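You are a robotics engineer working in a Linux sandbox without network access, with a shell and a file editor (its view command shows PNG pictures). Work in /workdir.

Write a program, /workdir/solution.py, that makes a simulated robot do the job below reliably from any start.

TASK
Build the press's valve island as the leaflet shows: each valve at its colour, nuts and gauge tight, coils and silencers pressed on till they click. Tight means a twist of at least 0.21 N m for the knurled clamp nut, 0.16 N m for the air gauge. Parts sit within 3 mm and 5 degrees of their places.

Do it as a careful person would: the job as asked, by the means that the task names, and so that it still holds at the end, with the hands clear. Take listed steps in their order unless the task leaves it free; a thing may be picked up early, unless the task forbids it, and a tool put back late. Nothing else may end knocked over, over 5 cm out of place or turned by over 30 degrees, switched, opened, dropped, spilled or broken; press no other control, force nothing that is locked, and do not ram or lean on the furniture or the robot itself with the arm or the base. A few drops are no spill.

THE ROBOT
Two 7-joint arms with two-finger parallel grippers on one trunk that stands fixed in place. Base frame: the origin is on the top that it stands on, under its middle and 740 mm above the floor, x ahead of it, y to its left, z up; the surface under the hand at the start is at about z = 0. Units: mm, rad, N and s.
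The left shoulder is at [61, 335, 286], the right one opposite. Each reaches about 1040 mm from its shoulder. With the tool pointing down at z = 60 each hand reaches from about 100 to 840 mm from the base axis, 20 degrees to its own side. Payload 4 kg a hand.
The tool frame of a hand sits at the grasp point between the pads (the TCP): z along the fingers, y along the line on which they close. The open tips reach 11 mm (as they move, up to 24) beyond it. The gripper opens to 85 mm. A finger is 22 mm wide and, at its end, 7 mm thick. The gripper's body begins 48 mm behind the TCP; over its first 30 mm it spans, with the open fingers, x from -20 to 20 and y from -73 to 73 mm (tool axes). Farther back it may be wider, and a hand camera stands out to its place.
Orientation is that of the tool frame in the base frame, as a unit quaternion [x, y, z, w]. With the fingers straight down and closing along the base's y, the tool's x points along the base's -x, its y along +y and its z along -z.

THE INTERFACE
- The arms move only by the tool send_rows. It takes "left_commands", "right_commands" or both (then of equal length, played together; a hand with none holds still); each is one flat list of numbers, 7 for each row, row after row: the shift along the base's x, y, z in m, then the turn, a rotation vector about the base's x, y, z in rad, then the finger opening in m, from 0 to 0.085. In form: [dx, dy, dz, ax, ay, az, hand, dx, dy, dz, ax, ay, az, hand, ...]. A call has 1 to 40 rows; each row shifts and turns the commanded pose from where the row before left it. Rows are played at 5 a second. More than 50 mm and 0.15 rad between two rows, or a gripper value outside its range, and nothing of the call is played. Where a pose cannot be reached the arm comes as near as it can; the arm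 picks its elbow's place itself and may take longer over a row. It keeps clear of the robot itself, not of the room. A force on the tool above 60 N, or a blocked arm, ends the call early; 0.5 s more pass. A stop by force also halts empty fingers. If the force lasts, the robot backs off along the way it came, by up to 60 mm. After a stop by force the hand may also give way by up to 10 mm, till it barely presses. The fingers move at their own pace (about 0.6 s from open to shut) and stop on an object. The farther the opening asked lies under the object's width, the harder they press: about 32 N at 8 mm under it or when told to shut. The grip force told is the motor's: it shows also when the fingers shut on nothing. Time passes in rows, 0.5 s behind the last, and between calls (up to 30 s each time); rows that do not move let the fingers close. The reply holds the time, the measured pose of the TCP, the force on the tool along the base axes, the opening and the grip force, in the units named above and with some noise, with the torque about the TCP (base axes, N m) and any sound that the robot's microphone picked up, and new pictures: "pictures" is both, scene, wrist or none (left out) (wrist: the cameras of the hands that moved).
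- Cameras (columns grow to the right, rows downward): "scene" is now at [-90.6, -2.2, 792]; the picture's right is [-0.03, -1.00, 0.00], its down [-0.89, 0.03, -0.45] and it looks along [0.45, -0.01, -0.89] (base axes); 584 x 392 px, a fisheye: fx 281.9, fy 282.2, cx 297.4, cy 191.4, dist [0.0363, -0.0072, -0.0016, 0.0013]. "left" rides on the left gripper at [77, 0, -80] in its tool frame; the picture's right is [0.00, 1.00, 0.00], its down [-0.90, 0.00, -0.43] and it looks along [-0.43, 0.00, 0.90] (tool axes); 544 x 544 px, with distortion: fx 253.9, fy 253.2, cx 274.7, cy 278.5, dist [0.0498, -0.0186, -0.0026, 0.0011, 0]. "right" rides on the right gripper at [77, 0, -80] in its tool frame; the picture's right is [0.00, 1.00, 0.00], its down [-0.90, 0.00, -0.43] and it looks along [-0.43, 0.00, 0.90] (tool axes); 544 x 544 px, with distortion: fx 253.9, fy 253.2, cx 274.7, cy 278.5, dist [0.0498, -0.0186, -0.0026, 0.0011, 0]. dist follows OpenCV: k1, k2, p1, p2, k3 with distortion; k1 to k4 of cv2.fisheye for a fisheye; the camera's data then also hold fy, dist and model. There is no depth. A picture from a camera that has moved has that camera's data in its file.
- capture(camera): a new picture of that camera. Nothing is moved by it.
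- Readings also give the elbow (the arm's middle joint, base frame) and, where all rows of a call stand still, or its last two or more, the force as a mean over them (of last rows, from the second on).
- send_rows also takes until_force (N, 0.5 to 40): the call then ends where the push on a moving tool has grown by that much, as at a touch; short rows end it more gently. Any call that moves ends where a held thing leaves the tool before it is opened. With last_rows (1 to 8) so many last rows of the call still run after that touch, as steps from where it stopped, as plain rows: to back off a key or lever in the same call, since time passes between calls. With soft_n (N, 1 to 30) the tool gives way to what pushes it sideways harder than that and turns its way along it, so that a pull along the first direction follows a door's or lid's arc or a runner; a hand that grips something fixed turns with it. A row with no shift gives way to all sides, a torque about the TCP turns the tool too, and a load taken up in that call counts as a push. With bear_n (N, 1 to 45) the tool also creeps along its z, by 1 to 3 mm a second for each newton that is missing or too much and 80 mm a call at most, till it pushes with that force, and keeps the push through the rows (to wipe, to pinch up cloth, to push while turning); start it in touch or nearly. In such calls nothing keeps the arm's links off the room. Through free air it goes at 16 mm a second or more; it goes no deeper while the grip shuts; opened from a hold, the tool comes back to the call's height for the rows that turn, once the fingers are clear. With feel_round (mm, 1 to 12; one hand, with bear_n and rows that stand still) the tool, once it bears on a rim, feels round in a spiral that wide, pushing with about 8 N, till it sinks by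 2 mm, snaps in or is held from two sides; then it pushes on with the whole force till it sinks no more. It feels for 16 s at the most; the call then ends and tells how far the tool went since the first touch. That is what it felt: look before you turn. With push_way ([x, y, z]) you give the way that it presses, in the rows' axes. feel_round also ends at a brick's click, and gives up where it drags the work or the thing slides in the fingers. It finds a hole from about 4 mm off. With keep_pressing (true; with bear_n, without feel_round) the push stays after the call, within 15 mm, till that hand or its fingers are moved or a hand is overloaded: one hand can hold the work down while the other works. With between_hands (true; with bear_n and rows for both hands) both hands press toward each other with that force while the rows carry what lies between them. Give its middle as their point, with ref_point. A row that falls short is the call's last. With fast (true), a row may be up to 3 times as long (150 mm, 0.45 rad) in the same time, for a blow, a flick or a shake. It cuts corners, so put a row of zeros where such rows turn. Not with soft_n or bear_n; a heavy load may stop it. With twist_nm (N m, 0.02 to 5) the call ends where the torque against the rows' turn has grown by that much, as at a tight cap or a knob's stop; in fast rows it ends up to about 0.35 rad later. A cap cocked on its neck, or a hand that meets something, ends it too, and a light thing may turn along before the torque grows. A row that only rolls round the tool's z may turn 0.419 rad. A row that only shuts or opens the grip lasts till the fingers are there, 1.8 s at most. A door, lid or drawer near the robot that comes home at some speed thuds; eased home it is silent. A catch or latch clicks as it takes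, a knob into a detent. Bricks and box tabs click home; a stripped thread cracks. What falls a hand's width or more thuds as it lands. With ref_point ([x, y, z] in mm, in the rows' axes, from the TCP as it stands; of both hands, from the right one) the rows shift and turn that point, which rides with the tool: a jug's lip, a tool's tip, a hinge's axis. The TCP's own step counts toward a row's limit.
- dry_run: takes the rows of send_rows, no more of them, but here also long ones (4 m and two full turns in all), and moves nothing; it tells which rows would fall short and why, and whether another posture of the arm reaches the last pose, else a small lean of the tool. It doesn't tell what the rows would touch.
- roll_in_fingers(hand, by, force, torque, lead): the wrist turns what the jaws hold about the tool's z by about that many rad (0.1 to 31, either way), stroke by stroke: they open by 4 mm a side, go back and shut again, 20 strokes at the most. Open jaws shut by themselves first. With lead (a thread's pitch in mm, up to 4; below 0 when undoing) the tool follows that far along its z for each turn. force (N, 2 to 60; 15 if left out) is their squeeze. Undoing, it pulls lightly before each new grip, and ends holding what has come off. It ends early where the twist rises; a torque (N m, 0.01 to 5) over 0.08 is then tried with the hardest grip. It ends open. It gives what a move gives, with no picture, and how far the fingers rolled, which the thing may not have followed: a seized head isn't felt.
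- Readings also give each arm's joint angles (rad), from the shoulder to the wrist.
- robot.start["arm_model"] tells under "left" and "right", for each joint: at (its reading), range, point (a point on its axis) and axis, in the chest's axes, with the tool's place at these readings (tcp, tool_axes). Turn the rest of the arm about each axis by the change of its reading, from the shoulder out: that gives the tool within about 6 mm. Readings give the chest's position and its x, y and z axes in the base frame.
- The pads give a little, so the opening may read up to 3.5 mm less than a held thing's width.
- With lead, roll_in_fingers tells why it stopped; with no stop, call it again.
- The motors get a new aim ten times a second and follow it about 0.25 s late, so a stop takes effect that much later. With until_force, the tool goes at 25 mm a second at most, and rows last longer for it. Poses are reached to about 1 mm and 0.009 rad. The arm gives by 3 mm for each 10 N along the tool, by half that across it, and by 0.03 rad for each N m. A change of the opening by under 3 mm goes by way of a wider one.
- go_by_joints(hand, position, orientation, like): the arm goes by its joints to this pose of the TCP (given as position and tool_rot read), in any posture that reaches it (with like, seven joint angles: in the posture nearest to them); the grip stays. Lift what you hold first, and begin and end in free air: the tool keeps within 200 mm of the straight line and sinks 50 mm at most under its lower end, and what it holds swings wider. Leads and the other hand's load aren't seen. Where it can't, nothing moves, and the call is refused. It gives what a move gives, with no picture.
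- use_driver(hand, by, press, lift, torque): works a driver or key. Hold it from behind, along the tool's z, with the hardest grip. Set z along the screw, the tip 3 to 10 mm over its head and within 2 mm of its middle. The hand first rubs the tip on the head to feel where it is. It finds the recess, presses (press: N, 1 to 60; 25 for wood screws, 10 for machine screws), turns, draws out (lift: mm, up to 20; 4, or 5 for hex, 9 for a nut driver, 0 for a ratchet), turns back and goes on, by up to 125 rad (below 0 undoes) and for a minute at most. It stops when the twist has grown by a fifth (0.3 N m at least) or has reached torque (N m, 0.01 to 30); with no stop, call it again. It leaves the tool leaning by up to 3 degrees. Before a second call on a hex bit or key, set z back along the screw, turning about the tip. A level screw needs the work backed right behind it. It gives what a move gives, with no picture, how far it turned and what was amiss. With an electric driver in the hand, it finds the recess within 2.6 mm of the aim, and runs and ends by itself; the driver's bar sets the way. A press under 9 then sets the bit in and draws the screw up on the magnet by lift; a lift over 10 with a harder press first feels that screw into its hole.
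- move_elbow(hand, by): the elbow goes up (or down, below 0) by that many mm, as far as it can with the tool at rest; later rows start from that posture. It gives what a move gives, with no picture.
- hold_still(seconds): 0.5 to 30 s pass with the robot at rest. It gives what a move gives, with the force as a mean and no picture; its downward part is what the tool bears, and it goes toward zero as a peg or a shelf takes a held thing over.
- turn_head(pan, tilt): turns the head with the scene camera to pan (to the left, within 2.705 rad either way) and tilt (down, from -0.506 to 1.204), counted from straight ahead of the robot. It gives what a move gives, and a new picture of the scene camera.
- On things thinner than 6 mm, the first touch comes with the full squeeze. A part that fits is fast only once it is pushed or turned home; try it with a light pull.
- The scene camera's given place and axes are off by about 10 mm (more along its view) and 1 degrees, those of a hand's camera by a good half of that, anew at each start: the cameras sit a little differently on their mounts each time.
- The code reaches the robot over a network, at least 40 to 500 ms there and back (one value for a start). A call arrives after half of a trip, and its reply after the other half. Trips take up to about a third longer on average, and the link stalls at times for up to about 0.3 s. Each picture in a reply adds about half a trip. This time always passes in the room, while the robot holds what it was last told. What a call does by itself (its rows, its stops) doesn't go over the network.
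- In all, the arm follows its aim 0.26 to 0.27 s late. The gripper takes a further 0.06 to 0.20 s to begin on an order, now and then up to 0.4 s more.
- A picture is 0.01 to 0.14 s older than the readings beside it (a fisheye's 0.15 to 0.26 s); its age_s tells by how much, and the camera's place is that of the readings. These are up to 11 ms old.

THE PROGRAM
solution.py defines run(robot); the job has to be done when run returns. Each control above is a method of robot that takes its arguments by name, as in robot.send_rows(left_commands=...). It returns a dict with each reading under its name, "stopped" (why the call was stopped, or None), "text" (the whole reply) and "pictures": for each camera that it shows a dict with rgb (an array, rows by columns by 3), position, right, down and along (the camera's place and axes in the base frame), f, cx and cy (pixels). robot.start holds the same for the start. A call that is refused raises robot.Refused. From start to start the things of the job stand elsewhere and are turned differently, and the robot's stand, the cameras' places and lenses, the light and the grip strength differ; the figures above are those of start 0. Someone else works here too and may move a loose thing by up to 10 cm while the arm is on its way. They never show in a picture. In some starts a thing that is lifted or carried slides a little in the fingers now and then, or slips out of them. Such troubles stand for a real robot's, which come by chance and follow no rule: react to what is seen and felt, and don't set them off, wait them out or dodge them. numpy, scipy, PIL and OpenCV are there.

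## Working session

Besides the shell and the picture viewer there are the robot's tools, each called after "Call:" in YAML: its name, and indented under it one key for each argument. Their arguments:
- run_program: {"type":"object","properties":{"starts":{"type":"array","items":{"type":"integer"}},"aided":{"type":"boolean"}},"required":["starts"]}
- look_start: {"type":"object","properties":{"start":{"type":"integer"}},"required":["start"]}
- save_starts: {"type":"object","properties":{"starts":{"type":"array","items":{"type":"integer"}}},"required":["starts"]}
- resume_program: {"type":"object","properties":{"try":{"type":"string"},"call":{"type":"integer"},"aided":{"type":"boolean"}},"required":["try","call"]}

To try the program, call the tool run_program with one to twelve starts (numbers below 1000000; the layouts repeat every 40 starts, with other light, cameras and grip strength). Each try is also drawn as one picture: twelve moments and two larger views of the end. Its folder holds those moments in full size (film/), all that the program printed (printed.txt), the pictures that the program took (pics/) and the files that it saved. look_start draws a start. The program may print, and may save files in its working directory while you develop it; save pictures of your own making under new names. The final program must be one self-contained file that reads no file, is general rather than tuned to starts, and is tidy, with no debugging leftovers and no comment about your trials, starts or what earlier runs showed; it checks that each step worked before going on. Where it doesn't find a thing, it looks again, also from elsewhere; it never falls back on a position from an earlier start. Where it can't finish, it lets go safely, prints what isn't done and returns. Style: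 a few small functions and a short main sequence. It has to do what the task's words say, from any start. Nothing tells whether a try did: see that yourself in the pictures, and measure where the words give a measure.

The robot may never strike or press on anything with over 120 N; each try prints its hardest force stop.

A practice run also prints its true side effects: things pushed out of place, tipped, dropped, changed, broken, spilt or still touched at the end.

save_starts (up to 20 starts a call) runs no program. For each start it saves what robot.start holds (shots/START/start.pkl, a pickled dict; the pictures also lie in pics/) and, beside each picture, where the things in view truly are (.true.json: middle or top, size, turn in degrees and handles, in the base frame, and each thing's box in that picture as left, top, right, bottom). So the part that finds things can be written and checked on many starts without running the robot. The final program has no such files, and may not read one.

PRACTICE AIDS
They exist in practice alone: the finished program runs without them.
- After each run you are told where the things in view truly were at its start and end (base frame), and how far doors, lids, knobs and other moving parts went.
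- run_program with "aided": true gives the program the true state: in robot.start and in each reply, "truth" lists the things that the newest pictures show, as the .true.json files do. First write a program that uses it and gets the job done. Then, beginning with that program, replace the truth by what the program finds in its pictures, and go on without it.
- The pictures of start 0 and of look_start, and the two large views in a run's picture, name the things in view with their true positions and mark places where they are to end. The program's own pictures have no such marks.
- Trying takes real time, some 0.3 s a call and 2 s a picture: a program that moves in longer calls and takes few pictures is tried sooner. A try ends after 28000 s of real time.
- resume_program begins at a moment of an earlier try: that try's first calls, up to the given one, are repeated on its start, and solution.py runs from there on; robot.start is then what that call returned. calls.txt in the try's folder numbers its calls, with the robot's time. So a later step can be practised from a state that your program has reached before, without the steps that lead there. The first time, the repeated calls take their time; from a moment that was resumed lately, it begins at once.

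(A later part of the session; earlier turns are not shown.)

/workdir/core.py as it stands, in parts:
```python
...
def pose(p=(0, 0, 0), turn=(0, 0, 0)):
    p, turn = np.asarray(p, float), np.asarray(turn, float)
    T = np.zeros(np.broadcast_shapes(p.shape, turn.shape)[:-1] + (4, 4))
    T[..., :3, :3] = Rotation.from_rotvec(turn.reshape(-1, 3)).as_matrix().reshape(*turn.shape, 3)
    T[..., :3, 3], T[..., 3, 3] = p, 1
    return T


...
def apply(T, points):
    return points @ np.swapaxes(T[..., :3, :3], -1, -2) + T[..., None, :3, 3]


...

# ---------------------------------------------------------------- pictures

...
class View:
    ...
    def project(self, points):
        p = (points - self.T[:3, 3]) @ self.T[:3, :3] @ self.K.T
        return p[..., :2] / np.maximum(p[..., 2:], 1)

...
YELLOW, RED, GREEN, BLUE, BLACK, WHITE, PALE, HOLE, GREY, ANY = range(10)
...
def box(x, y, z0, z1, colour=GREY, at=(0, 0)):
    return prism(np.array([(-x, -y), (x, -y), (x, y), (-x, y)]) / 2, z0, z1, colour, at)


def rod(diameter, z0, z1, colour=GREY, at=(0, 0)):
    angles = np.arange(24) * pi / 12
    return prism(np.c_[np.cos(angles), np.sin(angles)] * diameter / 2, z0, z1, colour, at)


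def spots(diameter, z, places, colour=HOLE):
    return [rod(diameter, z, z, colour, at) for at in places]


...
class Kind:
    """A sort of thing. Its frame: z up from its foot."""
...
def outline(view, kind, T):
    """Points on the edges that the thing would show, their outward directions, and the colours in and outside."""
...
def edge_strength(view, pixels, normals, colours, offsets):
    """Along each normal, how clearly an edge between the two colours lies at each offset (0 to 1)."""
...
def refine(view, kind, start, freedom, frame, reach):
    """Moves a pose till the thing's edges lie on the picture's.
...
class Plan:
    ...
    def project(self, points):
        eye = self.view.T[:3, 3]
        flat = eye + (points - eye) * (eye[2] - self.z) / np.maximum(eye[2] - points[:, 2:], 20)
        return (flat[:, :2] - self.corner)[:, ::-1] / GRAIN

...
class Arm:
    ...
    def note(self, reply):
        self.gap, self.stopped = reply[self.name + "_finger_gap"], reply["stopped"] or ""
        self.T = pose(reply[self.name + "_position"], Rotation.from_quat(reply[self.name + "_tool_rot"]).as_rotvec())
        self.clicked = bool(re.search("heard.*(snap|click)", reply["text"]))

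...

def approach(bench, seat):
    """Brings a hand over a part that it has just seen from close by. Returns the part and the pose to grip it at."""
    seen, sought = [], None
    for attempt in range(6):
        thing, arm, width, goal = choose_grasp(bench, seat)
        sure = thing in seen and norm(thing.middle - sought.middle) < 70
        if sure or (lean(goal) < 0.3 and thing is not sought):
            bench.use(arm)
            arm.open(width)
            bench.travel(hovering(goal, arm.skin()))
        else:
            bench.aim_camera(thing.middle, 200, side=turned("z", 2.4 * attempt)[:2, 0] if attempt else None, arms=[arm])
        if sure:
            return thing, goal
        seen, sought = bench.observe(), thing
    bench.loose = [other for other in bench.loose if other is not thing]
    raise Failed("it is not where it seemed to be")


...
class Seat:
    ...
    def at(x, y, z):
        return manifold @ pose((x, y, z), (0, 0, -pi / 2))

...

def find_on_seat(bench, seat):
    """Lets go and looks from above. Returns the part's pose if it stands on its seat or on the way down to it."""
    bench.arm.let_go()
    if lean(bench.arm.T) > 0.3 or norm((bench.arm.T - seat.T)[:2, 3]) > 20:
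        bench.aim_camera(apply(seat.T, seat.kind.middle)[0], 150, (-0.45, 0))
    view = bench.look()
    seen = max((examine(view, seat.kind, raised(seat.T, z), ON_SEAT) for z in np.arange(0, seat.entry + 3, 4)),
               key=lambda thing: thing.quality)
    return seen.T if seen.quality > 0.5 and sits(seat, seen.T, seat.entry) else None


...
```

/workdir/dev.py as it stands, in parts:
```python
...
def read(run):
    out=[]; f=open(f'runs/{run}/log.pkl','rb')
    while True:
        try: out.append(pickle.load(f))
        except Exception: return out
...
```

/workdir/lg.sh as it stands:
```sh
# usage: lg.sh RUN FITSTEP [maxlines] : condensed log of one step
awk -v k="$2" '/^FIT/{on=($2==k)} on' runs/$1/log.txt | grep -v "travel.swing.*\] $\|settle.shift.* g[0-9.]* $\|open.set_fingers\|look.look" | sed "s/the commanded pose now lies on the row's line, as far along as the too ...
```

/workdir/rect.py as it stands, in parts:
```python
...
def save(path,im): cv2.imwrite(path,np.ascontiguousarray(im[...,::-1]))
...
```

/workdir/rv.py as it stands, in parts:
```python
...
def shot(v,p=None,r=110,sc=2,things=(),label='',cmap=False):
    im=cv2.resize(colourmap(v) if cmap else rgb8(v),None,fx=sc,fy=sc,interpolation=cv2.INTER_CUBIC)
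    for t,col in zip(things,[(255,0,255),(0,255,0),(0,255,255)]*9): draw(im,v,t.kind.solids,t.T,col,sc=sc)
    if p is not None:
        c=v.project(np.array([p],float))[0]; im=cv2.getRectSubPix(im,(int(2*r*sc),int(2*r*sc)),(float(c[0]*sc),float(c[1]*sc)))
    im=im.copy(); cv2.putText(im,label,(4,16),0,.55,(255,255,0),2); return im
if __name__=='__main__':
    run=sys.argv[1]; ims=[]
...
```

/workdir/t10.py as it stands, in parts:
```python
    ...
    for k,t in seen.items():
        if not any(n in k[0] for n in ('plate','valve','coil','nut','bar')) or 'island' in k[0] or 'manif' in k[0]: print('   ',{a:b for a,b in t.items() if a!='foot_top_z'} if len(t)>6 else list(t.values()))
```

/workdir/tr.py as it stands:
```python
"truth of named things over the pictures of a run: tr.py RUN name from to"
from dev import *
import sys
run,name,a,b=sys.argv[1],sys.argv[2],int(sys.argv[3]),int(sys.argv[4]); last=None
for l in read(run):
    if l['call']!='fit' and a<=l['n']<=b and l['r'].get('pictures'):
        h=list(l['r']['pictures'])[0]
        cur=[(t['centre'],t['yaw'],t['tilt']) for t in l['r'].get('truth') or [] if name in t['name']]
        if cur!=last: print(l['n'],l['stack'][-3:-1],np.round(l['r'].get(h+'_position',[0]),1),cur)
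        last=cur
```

```bash
cd /workdir && cat > t22.py <<'P'
"fit model dimensions to close-ups"
from rv import *
from core import *
import glob
def samples(pat,word,limit=14):
    out=[]
    for run in sorted(p.split('/')[1] for p in glob.glob('runs/'+pat)):
        for l in read(run):
            if l['call']=='fit' or not l['r'].get('pictures') or not l['state']: continue
            if 'pick' in l['stack'] or 'approach' in l['stack'] or 'find_on_seat' in l['stack']:
                h=list(l['r']['pictures'])[0]; p=np.array(l['r'][h+'_position'])
                for t in l['r'].get('truth') or []:
                    if word in t['name'] and t['tilt']<2 and np.linalg.norm((t['centre']-p)[:2])<25: out.append((run,l['n'],t,'pick' in l['stack']))
                    
            if 'pick' in l['stack'] and out and out[-1][0]==run and 0<l['n']-out[-1][1]<7 and not out[-1][3]: out.append((run,l['n'],out[-1][2],True))
    out=out[::max(1,len(out)//limit)]
    return [(at(r,n)[1],t) for r,n,t,_ in out]
def score(kind,v,T):
    T=refine(v,kind,T,np.array([.5,.5,0,0,0,.02]),pose(T[:3,3]),3.)
    pts,nr,col,_=outline(v,kind,T)
    return edge_strength(v,v.project(apply(T,pts)),nr,col,np.arange(-3,3.1,.5))[:,6].mean()
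def fit_(make,x,data,names,steps=(1,.5)):
    x=np.array(x,float)
    def f(x):
        tot=0
        for v,t in data:
            k=make(x,t); tot+=score(k,v,pose((*t['centre'][:2],t['foot_top_z'][0]),(0,0,np.radians(t['yaw']))))
        return tot/len(data)
    best=f(x); print(len(data),'start',best)
    for st in steps:
        for i in range(len(x)):
            for d in (st,-st):
                while True:
                    y=x.copy(); y[i]+=d; s=f(y)
                    if s>best+1e-3: x,best=y,s
                    else: break
        print(st,dict(zip(names,x.tolist())),round(best,3),flush=True)
COL=dict(red=RED,green=GREEN,blue=BLUE,yellow=YELLOW)
if __name__=='__main__':
  w=sys.argv[2]; D=samples(sys.argv[1],w)
  if w=='valve': fit_(lambda x,t:Kind('v',[box(x[0],x[1],x[2],x[3]),box(x[4],x[5],x[3],x[6],COL[t['name'].split()[0]]),rod(x[7],x[6],x[8],GREY,(0,x[9]))]),[22,56,0,13,22,56,28,8,48,14],D,'w0 l0 z0 z1 w1 l1 top d tip y'.split())
  if w=='plate': fit_(lambda x,t:Kind('v',[box(x[0],x[1],x[2],x[3],YELLOW),*spots(x[4],x[3]+.1,[(0,y) for y in range(-20,21,10)])]),[22,56,0,12,4.8],D,'w l z0 z1 hole'.split())
  if w=='gauge': fit_(lambda x,t:Kind('v',[rod(x[0],x[1],x[2],BLACK),rod(x[3],x[4],x[4],WHITE)]),[39.4,16,36,36.4,36.1],D,'d z0 z1 dial z'.split())
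  if w=='nut': fit_(lambda x,t:Kind('v',[rod(16,0,x[1],YELLOW),rod(x[0],x[1],x[2],YELLOW),*spots(x[3],x[2]+.1,[0])]),[28,4,14,8.6],D,'d z0 z1 hole'.split())
P
(python3 t22.py '015_*' valve > o1.txt 2>&1 & (python3 t22.py '015_*' plate; python3 t22.py '01[45]_*' gauge) > o2.txt 2>&1; wait); cat o1.txt o2.txt
```

```text
Traceback (most recent call last):
  File "/workdir/t22.py", line 41, in <module>
    if w=='valve': fit_(lambda x,t:Kind('v',[box(x[0],x[1],x[2],x[3]),box(x[4],x[5],x[3],x[6],COL[t['name'].split()[0]]),rod(x[7],x[6],x[8],GREY,(0,x[9]))]),[22,56,0,13,22,56,28,8,48,14],D,'w0 l0 z0 z1 w1 l1 top d tip y'.split())
                   ~~~~^^^^^^^^^^^^^^^^^^^^^^^^^^^^^^^^^^^^^^^^^^^^^^^^^^^^^^^^^^^^^^^^^^^^^^^^^^^^^^^^^^^^^^^^^^^^^^^^^^^^^^^^^^^^^^^^^^^^^^^^^^^^^^^^^^^^^^^^^^^^^^^^^^^^^^^^^^^^^^^^^^^^^^^^^^^^^^^^^^^^^^^^^^^^^^^^^^^^^^^^^^^^^^
  File "/workdir/t22.py", line 29, in fit_
    best=f(x); print(len(data),'start',best)
  File "/workdir/t22.py", line 27, in f
    k=make(x,t); tot+=score(k,v,pose((*t['centre'][:2],t['foot_top_z'][0]),(0,0,np.radians(t['yaw']))))
                      ~~~~~^^^^^^^^^^^^^^^^^^^^^^^^^^^^^^^^^^^^^^^^^^^^^^^^^^^^^^^^^^^^^^^^^^^^^^^^^^^^
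  File "/workdir/t22.py", line 21, in score
    return edge_strength(v,v.project(apply(T,pts)),nr,col,np.arange(-3,3.1,.5))[:,6].mean()
           ~~~~~~~~~~~~~^^^^^^^^^^^^^^^^^^^^^^^^^^^^^^^^^^^^^^^^^^^^^^^^^^^^^^^
  File "/workdir/core.py", line 506, in edge_strength
    slope = norm(across(view.tone, 0.7), axis=2)
                 ~~~~~~^^^^^^^^^^^^^^^^
  File "/workdir/core.py", line 503, in across
    return (lookup(image, pixels[:, None] + normals[:, None] * (offsets[:, None] + half))
            ~~~~~~^^^^^^^^^^^^^^^^^^^^^^^^^^^^^^^^^^^^^^^^^^^^^^^^^^^^^^^^^^^^^^^^^^^^^^^
  File "/workdir/core.py", line 110, in lookup
    return cv2.remap(image, pixels[..., 0], pixels[..., 1], cv2.INTER_LINEAR, borderMode=cv2.BORDER_REPLICATE)
           ~~~~~~~~~^^^^^^^^^^^^^^^^^^^^^^^^^^^^^^^^^^^^^^^^^^^^^^^^^^^^^^^^^^^^^^^^^^^^^^^^^^^^^^^^^^^^^^^^^^
cv2.error: OpenCV(4.12.0) /io/opencv/modules/imgproc/src/imgwarp.cpp:1703: error: (-215:Assertion failed) !_map1.empty() in function 'remap'

Traceback (most recent call last):
  File "/workdir/t22.py", line 42, in <module>
    if w=='plate': fit_(lambda x,t:Kind('v',[box(x[0],x[1],x[2],x[3],YELLOW),*spots(x[4],x[3]+.1,[(0,y) for y in range(-20,21,10)])]),[22,56,0,12,4.8],D,'w l z0 z1 hole'.split())
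                   ~~~~^^^^^^^^^^^^^^^^^^^^^^^^^^^^^^^^^^^^^^^^^^^^^^^^^^^^^^^^^^^^^^^^^^^^^^^^^^^^^^^^^^^^^^^^^^^^^^^^^^^^^^^^^^^^^^^^^^^^^^^^^^^^^^^^^^^^^^^^^^^^^^^^^^^^^^^^^^^
  File "/workdir/t22.py", line 29, in fit_
    best=f(x); print(len(data),'start',best)
  File "/workdir/t22.py", line 27, in f
    k=make(x,t); tot+=score(k,v,pose((*t['centre'][:2],t['foot_top_z'][0]),(0,0,np.radians(t['yaw']))))
                      ~~~~~^^^^^^^^^^^^^^^^^^^^^^^^^^^^^^^^^^^^^^^^^^^^^^^^^^^^^^^^^^^^^^^^^^^^^^^^^^^^
  File "/workdir/t22.py", line 21, in score
    return edge_strength(v,v.project(apply(T,pts)),nr,col,np.arange(-3,3.1,.5))[:,6].mean()
           ~~~~~~~~~~~~~^^^^^^^^^^^^^^^^^^^^^^^^^^^^^^^^^^^^^^^^^^^^^^^^^^^^^^^
  File "/workdir/core.py", line 506, in edge_strength
    slope = norm(across(view.tone, 0.7), axis=2)
                 ~~~~~~^^^^^^^^^^^^^^^^
  File "/workdir/core.py", line 503, in across
    return (lookup(image, pixels[:, None] + normals[:, None] * (offsets[:, None] + half))
            ~~~~~~^^^^^^^^^^^^^^^^^^^^^^^^^^^^^^^^^^^^^^^^^^^^^^^^^^^^^^^^^^^^^^^^^^^^^^^
  File "/workdir/core.py", line 110, in lookup
    return cv2.remap(image, pixels[..., 0], pixels[..., 1], cv2.INTER_LINEAR, borderMode=cv2.BORDER_REPLICATE)
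           ~~~~~~~~~^^^^^^^^^^^^^^^^^^^^^^^^^^^^^^^^^^^^^^^^^^^^^^^^^^^^^^^^^^^^^^^^^^^^^^^^^^^^^^^^^^^^^^^^^^
cv2.error: OpenCV(4.12.0) /io/opencv/modules/imgproc/src/imgwarp.cpp:1703: error: (-215:Assertion failed) !_map1.empty() in function 'remap'

Traceback (most recent call last):
  File "/workdir/t22.py", line 43, in <module>
    if w=='gauge': fit_(lambda x,t:Kind('v',[rod(x[0],x[1],x[2],BLACK),rod(x[3],x[4],x[4],WHITE)]),[39.4,16,36,36.4,36.1],D,'d z0 z1 dial z'.split())
                   ~~~~^^^^^^^^^^^^^^^^^^^^^^^^^^^^^^^^^^^^^^^^^^^^^^^^^^^^^^^^^^^^^^^^^^^^^^^^^^^^^^^^^^^^^^^^^^^^^^^^^^^^^^^^^^^^^^^^^^^^^^^^^^^^^^
  File "/workdir/t22.py", line 29, in fit_
    best=f(x); print(len(data),'start',best)
  File "/workdir/t22.py", line 27, in f
    k=make(x,t); tot+=score(k,v,pose((*t['centre'][:2],t['foot_top_z'][0]),(0,0,np.radians(t['yaw']))))
                      ~~~~~^^^^^^^^^^^^^^^^^^^^^^^^^^^^^^^^^^^^^^^^^^^^^^^^^^^^^^^^^^^^^^^^^^^^^^^^^^^^
  File "/workdir/t22.py", line 21, in score
    return edge_strength(v,v.project(apply(T,pts)),nr,col,np.arange(-3,3.1,.5))[:,6].mean()
           ~~~~~~~~~~~~~^^^^^^^^^^^^^^^^^^^^^^^^^^^^^^^^^^^^^^^^^^^^^^^^^^^^^^^
  File "/workdir/core.py", line 506, in edge_strength
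    slope = norm(across(view.tone, 0.7), axis=2)
                 ~~~~~~^^^^^^^^^^^^^^^^
  File "/workdir/core.py", line 503, in across
    return (lookup(image, pixels[:, None] + normals[:, None] * (offsets[:, None] + half))
            ~~~~~~^^^^^^^^^^^^^^^^^^^^^^^^^^^^^^^^^^^^^^^^^^^^^^^^^^^^^^^^^^^^^^^^^^^^^^^
  File "/workdir/core.py", line 110, in lookup
    return cv2.remap(image, pixels[..., 0], pixels[..., 1], cv2.INTER_LINEAR, borderMode=cv2.BORDER_REPLICATE)
           ~~~~~~~~~^^^^^^^^^^^^^^^^^^^^^^^^^^^^^^^^^^^^^^^^^^^^^^^^^^^^^^^^^^^^^^^^^^^^^^^^^^^^^^^^^^^^^^^^^^
cv2.error: OpenCV(4.12.0) /io/opencv/modules/imgproc/src/imgwarp.cpp:1703: error: (-215:Assertion failed) !_map1.empty() in function 'remap'
```

```bash
cd /workdir && sh lg.sh 015_start3 5 30; python3 tr.py 015_start3 "blue valve" 160 250;  echo; sh lg.sh 015_start9 3 12; sh lg.sh 015_start9 5 14; echo; sh lg.sh 015_start11 3 14;  sh lg.sh 015_start11 4 8
```

```text
FIT 5 blue valve call 142 t 499
 seen 
 seen nut 388,-124 t0 q0.99
 seen coil 184,-257 t0 q1.00; nut 388,-124 t0 q1.00; silencer 448,-252 t0 q0.75; silencer 447,-211 t0 q0.74
 seen 
 seen bar 543,341 t0 q0.97; yellowV 396,308 t0 q1.00; redV 374,253 t0 q0.95; blueV 280,290 t0 q0.93
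 plan blue valve (280.5 290.5 0.0 y93 t0) q0.93 right w 22 (280.5 290.5 34.8 y3 t-0)
 seen yellowV 395,309 t0 q0.98; greenV 406,399 t0 q0.76; redV 373,254 t0 q0.94; blueV 275,291 t0 q0.77
 plan blue valve (275.1 291.1 0.0 y95 t0) q0.77 right w 56 (275.1 291.1 33.3 y95 t-0)
 exam pick (277.9 293.0 -0.0 y96 t0) q0.53 moved [2.8, 1.9, -0.0]
   #166 570s r grip.set_fingers n3  (277.8 293.2 33.4 y96 t-0) F[0, 0, 0] g56.3 
 held (275.0 53.7 123.8 y-90 t20) q0.90 in hand [-1.9, 0.0, 12.5]
 held (274.9 59.5 124.6 y-90 t0) q0.91 in hand [-2.0, 0.0, 12.4]
   #175 593s r push_home.shift n11 until=4 (274.2 53.0 91.9 y-90 t-20) F[0, -1, 0] g56.2 TOUCH
   #176 603s r insert.push_home n3 bear_=8 feel_=3 (273.9 60.5 82.9 y-90 t-22) F[0, 1, 1] g56.2 ['the right : [-0.3, 7.5, -8.8]']
 held (273.9 67.4 48.1 y-90 t2) q0.89 in hand [-2.0, 0.0, 12.4]
 held (275.6 58.8 125.0 y-90 t0) q0.90 in hand [-1.8, 0.0, 12.5]
   #184 615s r push_home.shift n11 until=4 (275.2 53.7 91.3 y-90 t-20) F[-1, 1, 0] g56.2 TOUCH
   #185 632s r insert.push_home n3 bear_=8 feel_=3 (277.1 52.0 90.3 y-88 t-20) F[-1, -1, 9] g56.2 ['the right : [1.6, -1.5, -0.9]']
 held (277.2 58.2 55.2 y-89 t1) q0.89 in hand [-1.8, 0.0, 12.5]
 held (275.8 60.3 124.7 y-90 t0) q0.91 in hand [-1.8, 0.1, 12.4]
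   #192 644s r push_home.shift n11 until=4 (274.6 53.4 90.7 y-90 t-20) F[1, 0, 0] g56.2 TOUCH
   #193 661s r insert.push_home n3 bear_=8 feel_=3 (276.6 52.6 90.3 y-89 t-20) F[0, -1, 7] g56.2 ['the right : [2.0, -1.1, -0.5]']
 held (276.5 58.6 55.4 y-89 t0) q0.90 in hand [-1.9, 0.1, 12.3]
 held (274.7 59.9 125.1 y-90 t0) q0.93 in hand [-1.9, 0.1, 12.3]
   #200 672s r push_home.shift n11 until=4 (274.8 53.8 90.6 y-91 t-19) F[1, -1, 0] g56.2 TOUCH
   #201 684s r insert.push_home n3 bear_=8 feel_=3 (274.6 48.8 82.3 y-90 t-19) F[0, 0, 1] g56.2 ['the right : [-0.2, -4.9, -8.0]']
 held (274.4 54.4 47.2 y-89 t1) q0.91 in hand [-1.9, 0.1, 12.4]
TROUBLE Failed it does not go onto its seat
 held (274.4 54.2 125.5 y-89 t1) q0.91 in hand [-1.9, 0.1, 12.4]
160 ['observe', 'look'] [280.1 290.6 150.1] [([280.0, 292.0, 24.0], 94.0, 0)]
169 ['follow_held', 'look'] [274.9  60.  158.8] [([275.0, 62.0, 146.0], -90.0, 1)]
171 ['follow_held', 'look'] [275.   53.5 159.6] [([275.0, 60.0, 148.0], -90.0, 19)]
177 ['follow_held', 'look'] [273.9  60.4  82.9] [([274.0, 67.0, 72.0], -90.0, 18)]
180 ['follow_held', 'look'] [275.5  52.9 160.1] [([276.0, 60.0, 149.0], -90.0, 16)]
186 ['follow_held', 'look'] [277.1  51.9  90.3] [([277.0, 59.0, 80.0], -89.0, 15)]
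189 ['follow_held', 'look'] [275.8  54.4 159.8] [([276.0, 61.0, 149.0], -90.0, 14)]
194 ['follow_held', 'look'] [276.5  52.5  90.3] [([277.0, 59.0, 80.0], -89.0, 14)]
197 ['follow_held', 'look'] [274.7  53.9 160. ] [([275.0, 60.0, 150.0], -90.0, 14)]
202 ['follow_held', 'look'] [274.6  48.8  82.3] [([275.0, 55.0, 72.0], -90.0, 13)]
204 ['follow_held', 'look'] [274.6  48.7 160.6] [([274.0, 55.0, 150.0], -90.0, 13)]
211 ['observe', 'look'] [428.8  96.2 147.2] [([433.0, 109.0, 24.0], -105.0, 0)]
225 ['follow_held', 'look'] [274.8  59.6 160.5] [([275.0, 60.0, 149.0], -90.0, 0)]
227 ['follow_held', 'look'] [272.6  60.5 162.6] [([273.0, 61.0, 151.0], -90.0, 2)]
233 ['follow_held', 'look'] [273.   59.6  82.5] [([274.0, 60.0, 71.0], -90.0, 2)]
236 ['find_on_seat', 'look'] [273.   59.  149.8] [([274.0, 60.0, 70.0], -90.0, 0)]

FIT 3 throttle plate call 120 t 481
 plan throttle plate (78.4 152.8 0.1 y69 t0) q0.99 right w 56 (79.2 155.0 24.5 y-111 t-15)
 seen plate 61,70 t0 q1.00; plate 78,153 t0 q1.00; greenV 136,279 t0 q0.93
 plan throttle plate (78.6 153.1 0.1 y69 t0) q1.00 right w 56 (79.5 155.3 24.5 y-111 t-15)
 exam pick (79.0 153.0 0.1 y69 t0) q0.00 moved [0.4, -0.1, 0.0]
TROUBLE Failed it has been moved
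 plan throttle plate (78.6 153.1 0.1 y69 t0) q1.00 right w 56 (79.5 155.3 24.5 y-111 t-15)
 seen plate 61,69 t0 q1.00; greenV 136,278 t0 q0.92
 plan throttle plate (61.5 69.6 0.1 y89 t0) q1.00 right w 22 (68.4 69.4 29.1 y-1 t-30)
 seen blueV 259,156 t0 q0.94; plate 171,127 t0 q0.99; plate 61,70 t0 q0.98
 plan throttle plate (171.7 128.0 0.1 y71 t0) q0.99 right w 56 (172.5 130.3 24.5 y71 t-15)
 seen blueV 258,158 t0 q0.94; plate 170,127 t0 q0.99; plate 61,70 t0 q0.99; redV 259,52 t0 q0.79
FIT 5 blue valve call 196 t 720
 plan blue valve (259.9 155.9 0.0 y34 t0) q0.89 left w 56 (259.9 155.9 33.3 y34 t-0)
 seen greenV 137,279 t0 q0.97; yellowV 353,147 t0 q0.99; blueV 260,158 t0 q0.97
 plan blue valve (260.5 158.2 0.0 y34 t0) q0.97 left w 56 (260.5 158.2 33.3 y34 t-0)
 exam pick (259.7 158.0 0.0 y35 t0) q0.54 moved [-0.8, -0.2, 0.0]
   #205 743s l grip.set_fingers n3  (259.9 158.4 32.8 y35 t-0) F[0, 0, 0] g55.8 
 held (225.4 -138.9 122.7 y-90 t1) q0.88 in hand [-1.6, -0.0, 11.2]
   #214 763s l push_home.shift n11 until=4 (224.8 -141.7 78.9 y-90 t-1) F[0, 1, -1] g55.8 TOUCH
 held (224.8 -139.9 43.7 y-90 t0) q0.90 in hand [-1.7, 0.0, 11.2]
 onseat None
 seen 
 seen redV 260,50 t0 q0.94
 seen 
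 seen nut 383,-361 t0 q0.97; silencer 271,-499 t0 q0.82; silencer 271,-446 t89 q0.80

FIT 3 throttle plate call 150 t 548
 plan throttle plate (366.9 180.2 0.1 y115 t0) q0.99 right w 22 (366.9 180.2 26.9 y25 t-0)
 seen bar 466,119 t0 q0.93; redV 289,340 t0 q0.95
TROUBLE Failed there is none within reach
 seen bar 465,119 t0 q0.95; yellowV 496,269 t0 q0.94; plate 189,301 t0 q1.00; redV 288,340 t0 q0.95; plate 366,180 t0 q1.00; nut 483,-134 t0 q0.98
 plan throttle plate (189.5 301.0 0.1 y23 t0) q1.00 right w 56 (189.5 301.0 22.4 y23 t-0)
 seen plate 366,180 t0 q0.93; redV 287,341 t0 q0.96
 plan throttle plate (366.6 180.2 0.1 y114 t0) q0.93 right w 22 (366.6 180.2 26.9 y24 t-0)
 seen bar 465,119 t0 q0.93; redV 289,340 t0 q0.95
TROUBLE Failed there is none within reach
 seen bar 465,120 t0 q0.95; yellowV 496,269 t0 q0.95; plate 189,301 t0 q1.00; redV 288,341 t0 q0.94; plate 366,180 t0 q1.00; nut 483,-134 t0 q0.98
 plan throttle plate (189.3 301.2 0.1 y23 t0) q1.00 right w 56 (189.3 301.2 22.4 y23 t-0)
 seen plate 366,180 t0 q0.92; redV 287,341 t0 q0.97
 plan throttle plate (366.6 180.3 0.1 y114 t0) q0.92 right w 22 (366.6 180.3 26.9 y24 t-0)
FIT 4 throttle plate call 209 t 708
 seen nut 483,-134 t0 q0.99; coil 274,-247 t0 q1.00; coil 280,-196 t0 q1.00
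 seen nut 482,-134 t0 q0.99; coil 158,-336 t0 q1.00; coil 129,-271 t0 q1.00; coil 275,-246 t0 q0.94; coil 280,-195 t0 q0.99; silencer 364,-170 t0 q0.86
 seen silencer 352,-276 t0 q0.46; nut 483,-135 t0 q0.96; nut 471,-310 t0 q0.98; coil 274,-246 t0 q1.00; coil 279,-195 t0 q0.97; silencer 364,-169 t0 q0.74
 seen redV 287,340 t0 q0.96; plate 189,300 t0 q0.98
 plan throttle plate (189.6 300.7 0.1 y22 t0) q0.98 right w 56 (189.6 300.7 22.4 y22 t-0)
 seen redV 287,341 t0 q0.97
TROUBLE Failed there is none within reach
```

```bash
cd /workdir && sed -i 's/^    return edge_strength(v,v.project/    return 0 if len(pts)<8 else edge_strength(v,v.project/' t22.py && (python3 t22.py '015_*' valve > o1.txt 2>&1 & (python3 t22.py '015_*' plate; python3 t22.py '01[45]_*' gauge) > o2.txt 2>&1; wait); tail -n 9 o1.txt o2.txt | cut -c1-200; grep -B1 "seen bar 466,119 t0 q0.93; redV 289\|seen redV 287,341 t0 q0.97$" runs/015_start11/log.txt | cut -c1-80 | head -5
```

```text
==> o1.txt <==
19 start 0.37872237
1 {'w0': 22.0, 'l0': 55.0, 'z0': 0.0, 'z1': 13.0, 'w1': 21.0, 'l1': 55.0, 'top': 29.0, 'd': 9.0, 'tip': 47.0, 'y': 14.0} 0.464
0.5 {'w0': 21.0, 'l0': 55.0, 'z0': 0.0, 'z1': 13.0, 'w1': 21.0, 'l1': 55.0, 'top': 29.0, 'd': 8.5, 'tip': 47.0, 'y': 14.0} 0.488

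==> o2.txt <==
16 start 0.55971915
1 {'w': 21.0, 'l': 56.0, 'z0': 0.0, 'z1': 12.0, 'hole': 4.8} 0.613
0.5 {'w': 21.5, 'l': 55.5, 'z0': 0.0, 'z1': 12.0, 'hole': 5.3} 0.66
18 start 0.39820254
1 {'d': 37.4, 'z0': 15.0, 'z1': 34.0, 'dial': 36.4, 'z': 36.1} 0.461
0.5 {'d': 37.9, 'z0': 15.5, 'z1': 32.5, 'dial': 36.4, 'z': 36.1} 0.473
   #153 558s r look.look n2  (367.0 180.0 150.0 y24 t-0) F[0, 0, -1] g32.6  PIC
 seen bar 466,119 t0 q0.93; redV 289,340 t0 q0.95
--
   #221 740s r look.look n2  (189.6 300.6 145.1 y22 t-0) F[0, -1, -1] g66.6  PIC
 seen redV 287,341 t0 q0.97
```

```bash
cd /workdir && python3 - <<'P'
from rv import *
ims=[]
for run,n in (('015_start11',153),('015_start11',221),('015_start9',218),('015_start0',47)):
    try: b,v=at(run,n)
    except Exception as e: print(run,n,e); continue
    ims+= [shot(v,sc=.8,label=str(n)),shot(v,sc=.8,cmap=True)]
save('pics/m.png',mont(ims,4))
P
grep "PIC" runs/015_start9/log.txt | grep "#2[12]" | cut -c1-70; grep -A1 "PIC" runs/015_start0/log.txt | grep -A1 "#4[0-9]" | cut -c1-150
```

```text
015_start0 47 'NoneType' object is not subscriptable
   #21 88s l calibrate.look n2  (255.9 -191.8 253.7 y-165 t-0) F[0, 0,
   #215 764s l look.look n2  (224.8 -141.8 78.9 y-90 t-1) F[0, 0, 0] g
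   #218 770s l look.look n2  (223.7 -142.1 145.0 y-90 t-1) F[1, 0, 0] 
   #221 775s l look.look n2  (223.6 -106.2 259.8 y-90 t-0) F[-1, 1, 0]
   #223 779s l look.look n2  (123.5 -48.4 260.0 y-120 t-0) F[1, 0, 0] 
   #225 787s l look.look n2  (336.3 -45.2 260.0 y-75 t-0) F[-1, 0, 1] 
   #227 793s l look.look n2  (181.5 -284.8 248.6 y-104 t-15) F[0, 1, 0
   #40 146s l look.look n2  (189.6 -210.9 260.3 y-165 t-0) F[0, 0, 0] g85.0  PIC
 seen gauge 362,-493 t0 q0.97; coil 161,-438 t0 q0.98; coil 135,-388 t0 q0.98; coil 251,-415 t0 q0.96; silencer 304,-480 t0 q0.84; coil 234,-362 t0 q0
--
   #42 157s l look.look n2  (434.2 -185.0 260.3 y-105 t-0) F[0, 0, 0] g85.0  PIC
 seen nut 457,-322 t0 q1.00; nut 447,-261 t0 q1.00; redV 396,23 t0 q0.78
--
   #46 171s r look.look n2  (129.6 -486.1 259.7 y45 t-0) F[0, 0, 1] g85.3  PIC
 seen gauge 360,-487 t0 q0.96; coil 233,-362 t0 q1.00; coil 251,-415 t0 q1.00; coil 135,-387 t0 q1.00; silencer 303,-479 t0 q0.89; coil 160,-437 t0 q1
--
   #48 180s r look.look n2  (406.9 -491.4 259.9 y60 t-0) F[0, 0, 0] g85.3  PIC
 seen gauge 352,-487 t0 q0.96; nut 457,-322 t0 q0.92; coil 134,-387 t0 q0.99; coil 159,-437 t0 q1.00; coil 233,-361 t0 q0.96; coil 250,-414 t0 q0.99; 
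```

View /workdir/pics/m.png

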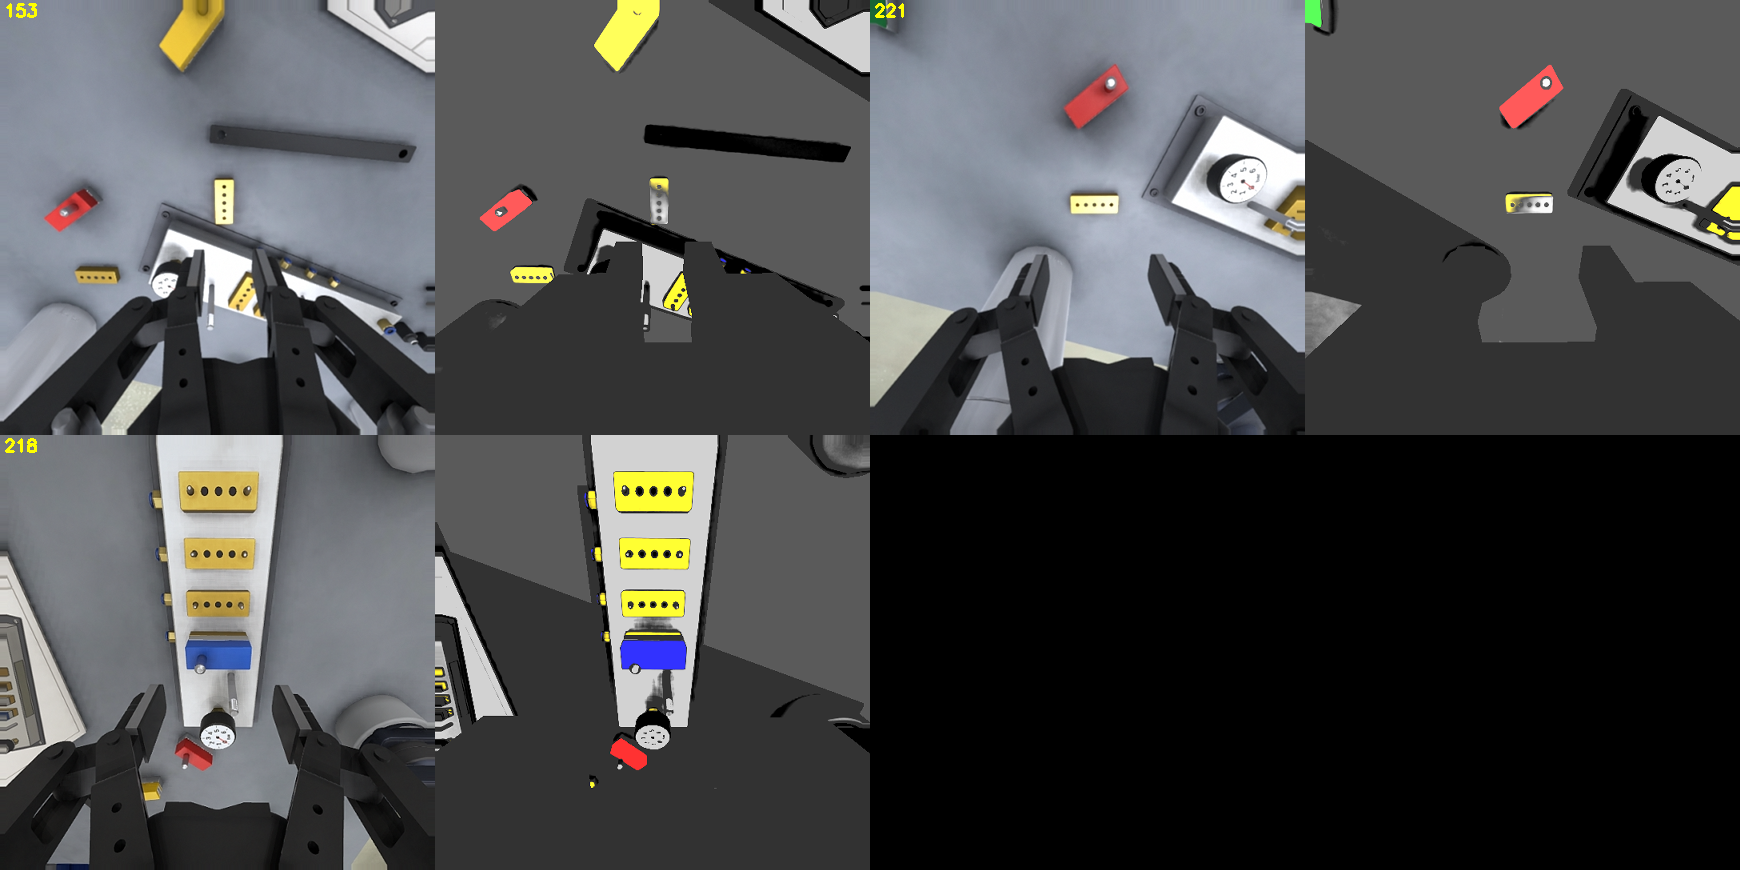

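```bash
cd /workdir && wc -l src/*.py && cat build.sh && cat src/a_geom.py src/b_view.py
```

```text
   63 src/a_geom.py
   59 src/b_view.py
   73 src/c_cal.py
  205 src/d_models.py
  266 src/e_see.py
  163 src/f_arm.py
  159 src/g_bench.py
  338 src/h_job.py
   82 src/z_dbg.py
 1408 total
# usage: build.sh [stop-after-n-parts] [run step]   (the last two: resume state)
cd /workdir; cat src/[a-s]_*.py > core.py; cat core.py src/z_dbg.py > solution.py
echo "_STOP = ${1:-99}" >> solution.py
if [ -n "$2" ]; then python3 - "$2" "$3" >> solution.py <<'P'
import sys,pickle,base64
from dev import read
l=[l for l in read(sys.argv[1]) if l['call']=='fit' and len(l['state']['fitted'])==int(sys.argv[2])][0]
print('_RESUME = _pickle.loads(_b64.b64decode(%r))'%base64.b64encode(pickle.dumps(dict(l['state'],n=l['n'])))); print('resume at call',l['n'],file=sys.stderr)
P
else echo "_RESUME = None" >> solution.py; fi
"""Builds the valve island: finds each part with the hand cameras, fits it, and checks that it sits."""
import re
from contextlib import contextmanager, suppress
from dataclasses import dataclass
from functools import cache
from itertools import permutations, product

import cv2
import numpy as np
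from numpy import pi, radians
from numpy.linalg import inv, norm
from scipy.optimize import least_squares
from scipy.spatial.transform import Rotation


class Failed(Exception):
    """A step did not work."""


class Blocked(Failed):
    """The hand could not work at the pose that was chosen."""


class Slipped(Failed):
    """The held part left the fingers."""


# ---------------------------------------------------------------- poses (4 x 4, mm)

def pose(p=(0, 0, 0), turn=(0, 0, 0)):
    p, turn = np.asarray(p, float), np.asarray(turn, float)
    T = np.zeros(np.broadcast_shapes(p.shape, turn.shape)[:-1] + (4, 4))
    T[..., :3, :3] = Rotation.from_rotvec(turn.reshape(-1, 3)).as_matrix().reshape(*turn.shape, 3)
    T[..., :3, 3], T[..., 3, 3] = p, 1
    return T


def turned(axis, angle):
    return pose(turn=np.multiply.outer(angle, np.eye(3)["xyz".index(axis)]))


def raised(T, height):
    return pose((0, 0, height)) @ T


def apply(T, points):
    return points @ np.swapaxes(T[..., :3, :3], -1, -2) + T[..., None, :3, 3]


def step(a, b):
    """Shift and rotation vector, in base axes, from pose a to pose b."""
    return np.r_[b[:3, 3] - a[:3, 3], Rotation.from_matrix(b[:3, :3] @ a[:3, :3].T).as_rotvec()]


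def wrap(angle):
    return (angle + pi) % (2 * pi) - pi


def grid(*axes):
    return np.stack(np.meshgrid(*axes, indexing="ij"), -1).astype(float)


DOWN = turned("y", pi)


# ---------------------------------------------------------------- pictures

CAMERA = np.array([77.0, 0, -80])


class View:
    """A picture, freed of its lens's distortion, and the place of the camera that took it."""

    def __init__(self, picture, hand=None, gap=85.0, mount=np.zeros(6)):
        self.hand, self.gap = hand, gap
        lens = np.array([[picture["f"], 0, picture["cx"]], [0, picture["fy"], picture["cy"]], [0, 0, 1]])
        size, dist = picture["rgb"].shape[1::-1], np.array(picture["dist"], float)
        if picture["model"] == "fisheye":
            size, self.K = (900, 600), np.array([[280.0, 0, 450], [0, 280, 300], [0, 0, 1]])
            maps = cv2.fisheye.initUndistortRectifyMap(lens, dist[:4], np.eye(3), self.K, size, cv2.CV_32F)
        else:
            self.K = lens
            maps = cv2.initUndistortRectifyMap(lens, dist, np.eye(3), lens, size, cv2.CV_32F)
        self.rgb = cv2.remap(np.float32(picture["rgb"]), *maps, cv2.INTER_CUBIC, borderMode=cv2.BORDER_REPLICATE)
        self.grey = self.rgb.mean(2)
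        self.nominal = pose(picture["position"] if hand is None else apply(hand, CAMERA)[0])
        axes = np.array([picture["right"], picture["down"], picture["along"]]).T
        self.nominal[:3, :3] = Rotation.from_matrix(axes).as_matrix()
        self.remount(mount)

    def remount(self, mount):
        self.T = self.nominal @ pose(mount[:3], mount[3:])
        return self

    def project(self, points):
        p = (points - self.T[:3, 3]) @ self.T[:3, :3] @ self.K.T
        return p[..., :2] / np.maximum(p[..., 2:], 1)

    def ground(self, pixels, z=0.0):
        """Where the rays of these pixels meet the level plane at height z."""
        rays = np.concatenate([pixels, np.ones_like(pixels[..., :1])], -1) @ inv(self.K).T @ self.T[:3, :3].T
        return self.T[:3, 3] + rays * (z - self.T[2, 3]) / np.minimum(rays[..., 2:], -1e-3)

    def sample(self, image, points):
        return lookup(image, self.project(points))


def lookup(image, pixels):
    pixels = np.float32(pixels)
    return cv2.remap(image, pixels[..., 0], pixels[..., 1], cv2.INTER_LINEAR, borderMode=cv2.BORDER_REPLICATE)


def level_grid(xs, ys, z):
    return grid(xs, ys, (z,))[:, :, 0]


def best_match(image, template, mask=None):
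    """Quality and place (row, column of its middle) of the template's best match."""
    match = cv2.matchTemplate(image, np.float32(template), cv2.TM_CCOEFF_NORMED, mask=mask)
    match = np.nan_to_num(match, posinf=0, neginf=0)
    i, j = np.unravel_index(match.argmax(), match.shape)
    return match[i, j], i + template.shape[0] // 2, j + template.shape[1] // 2
```

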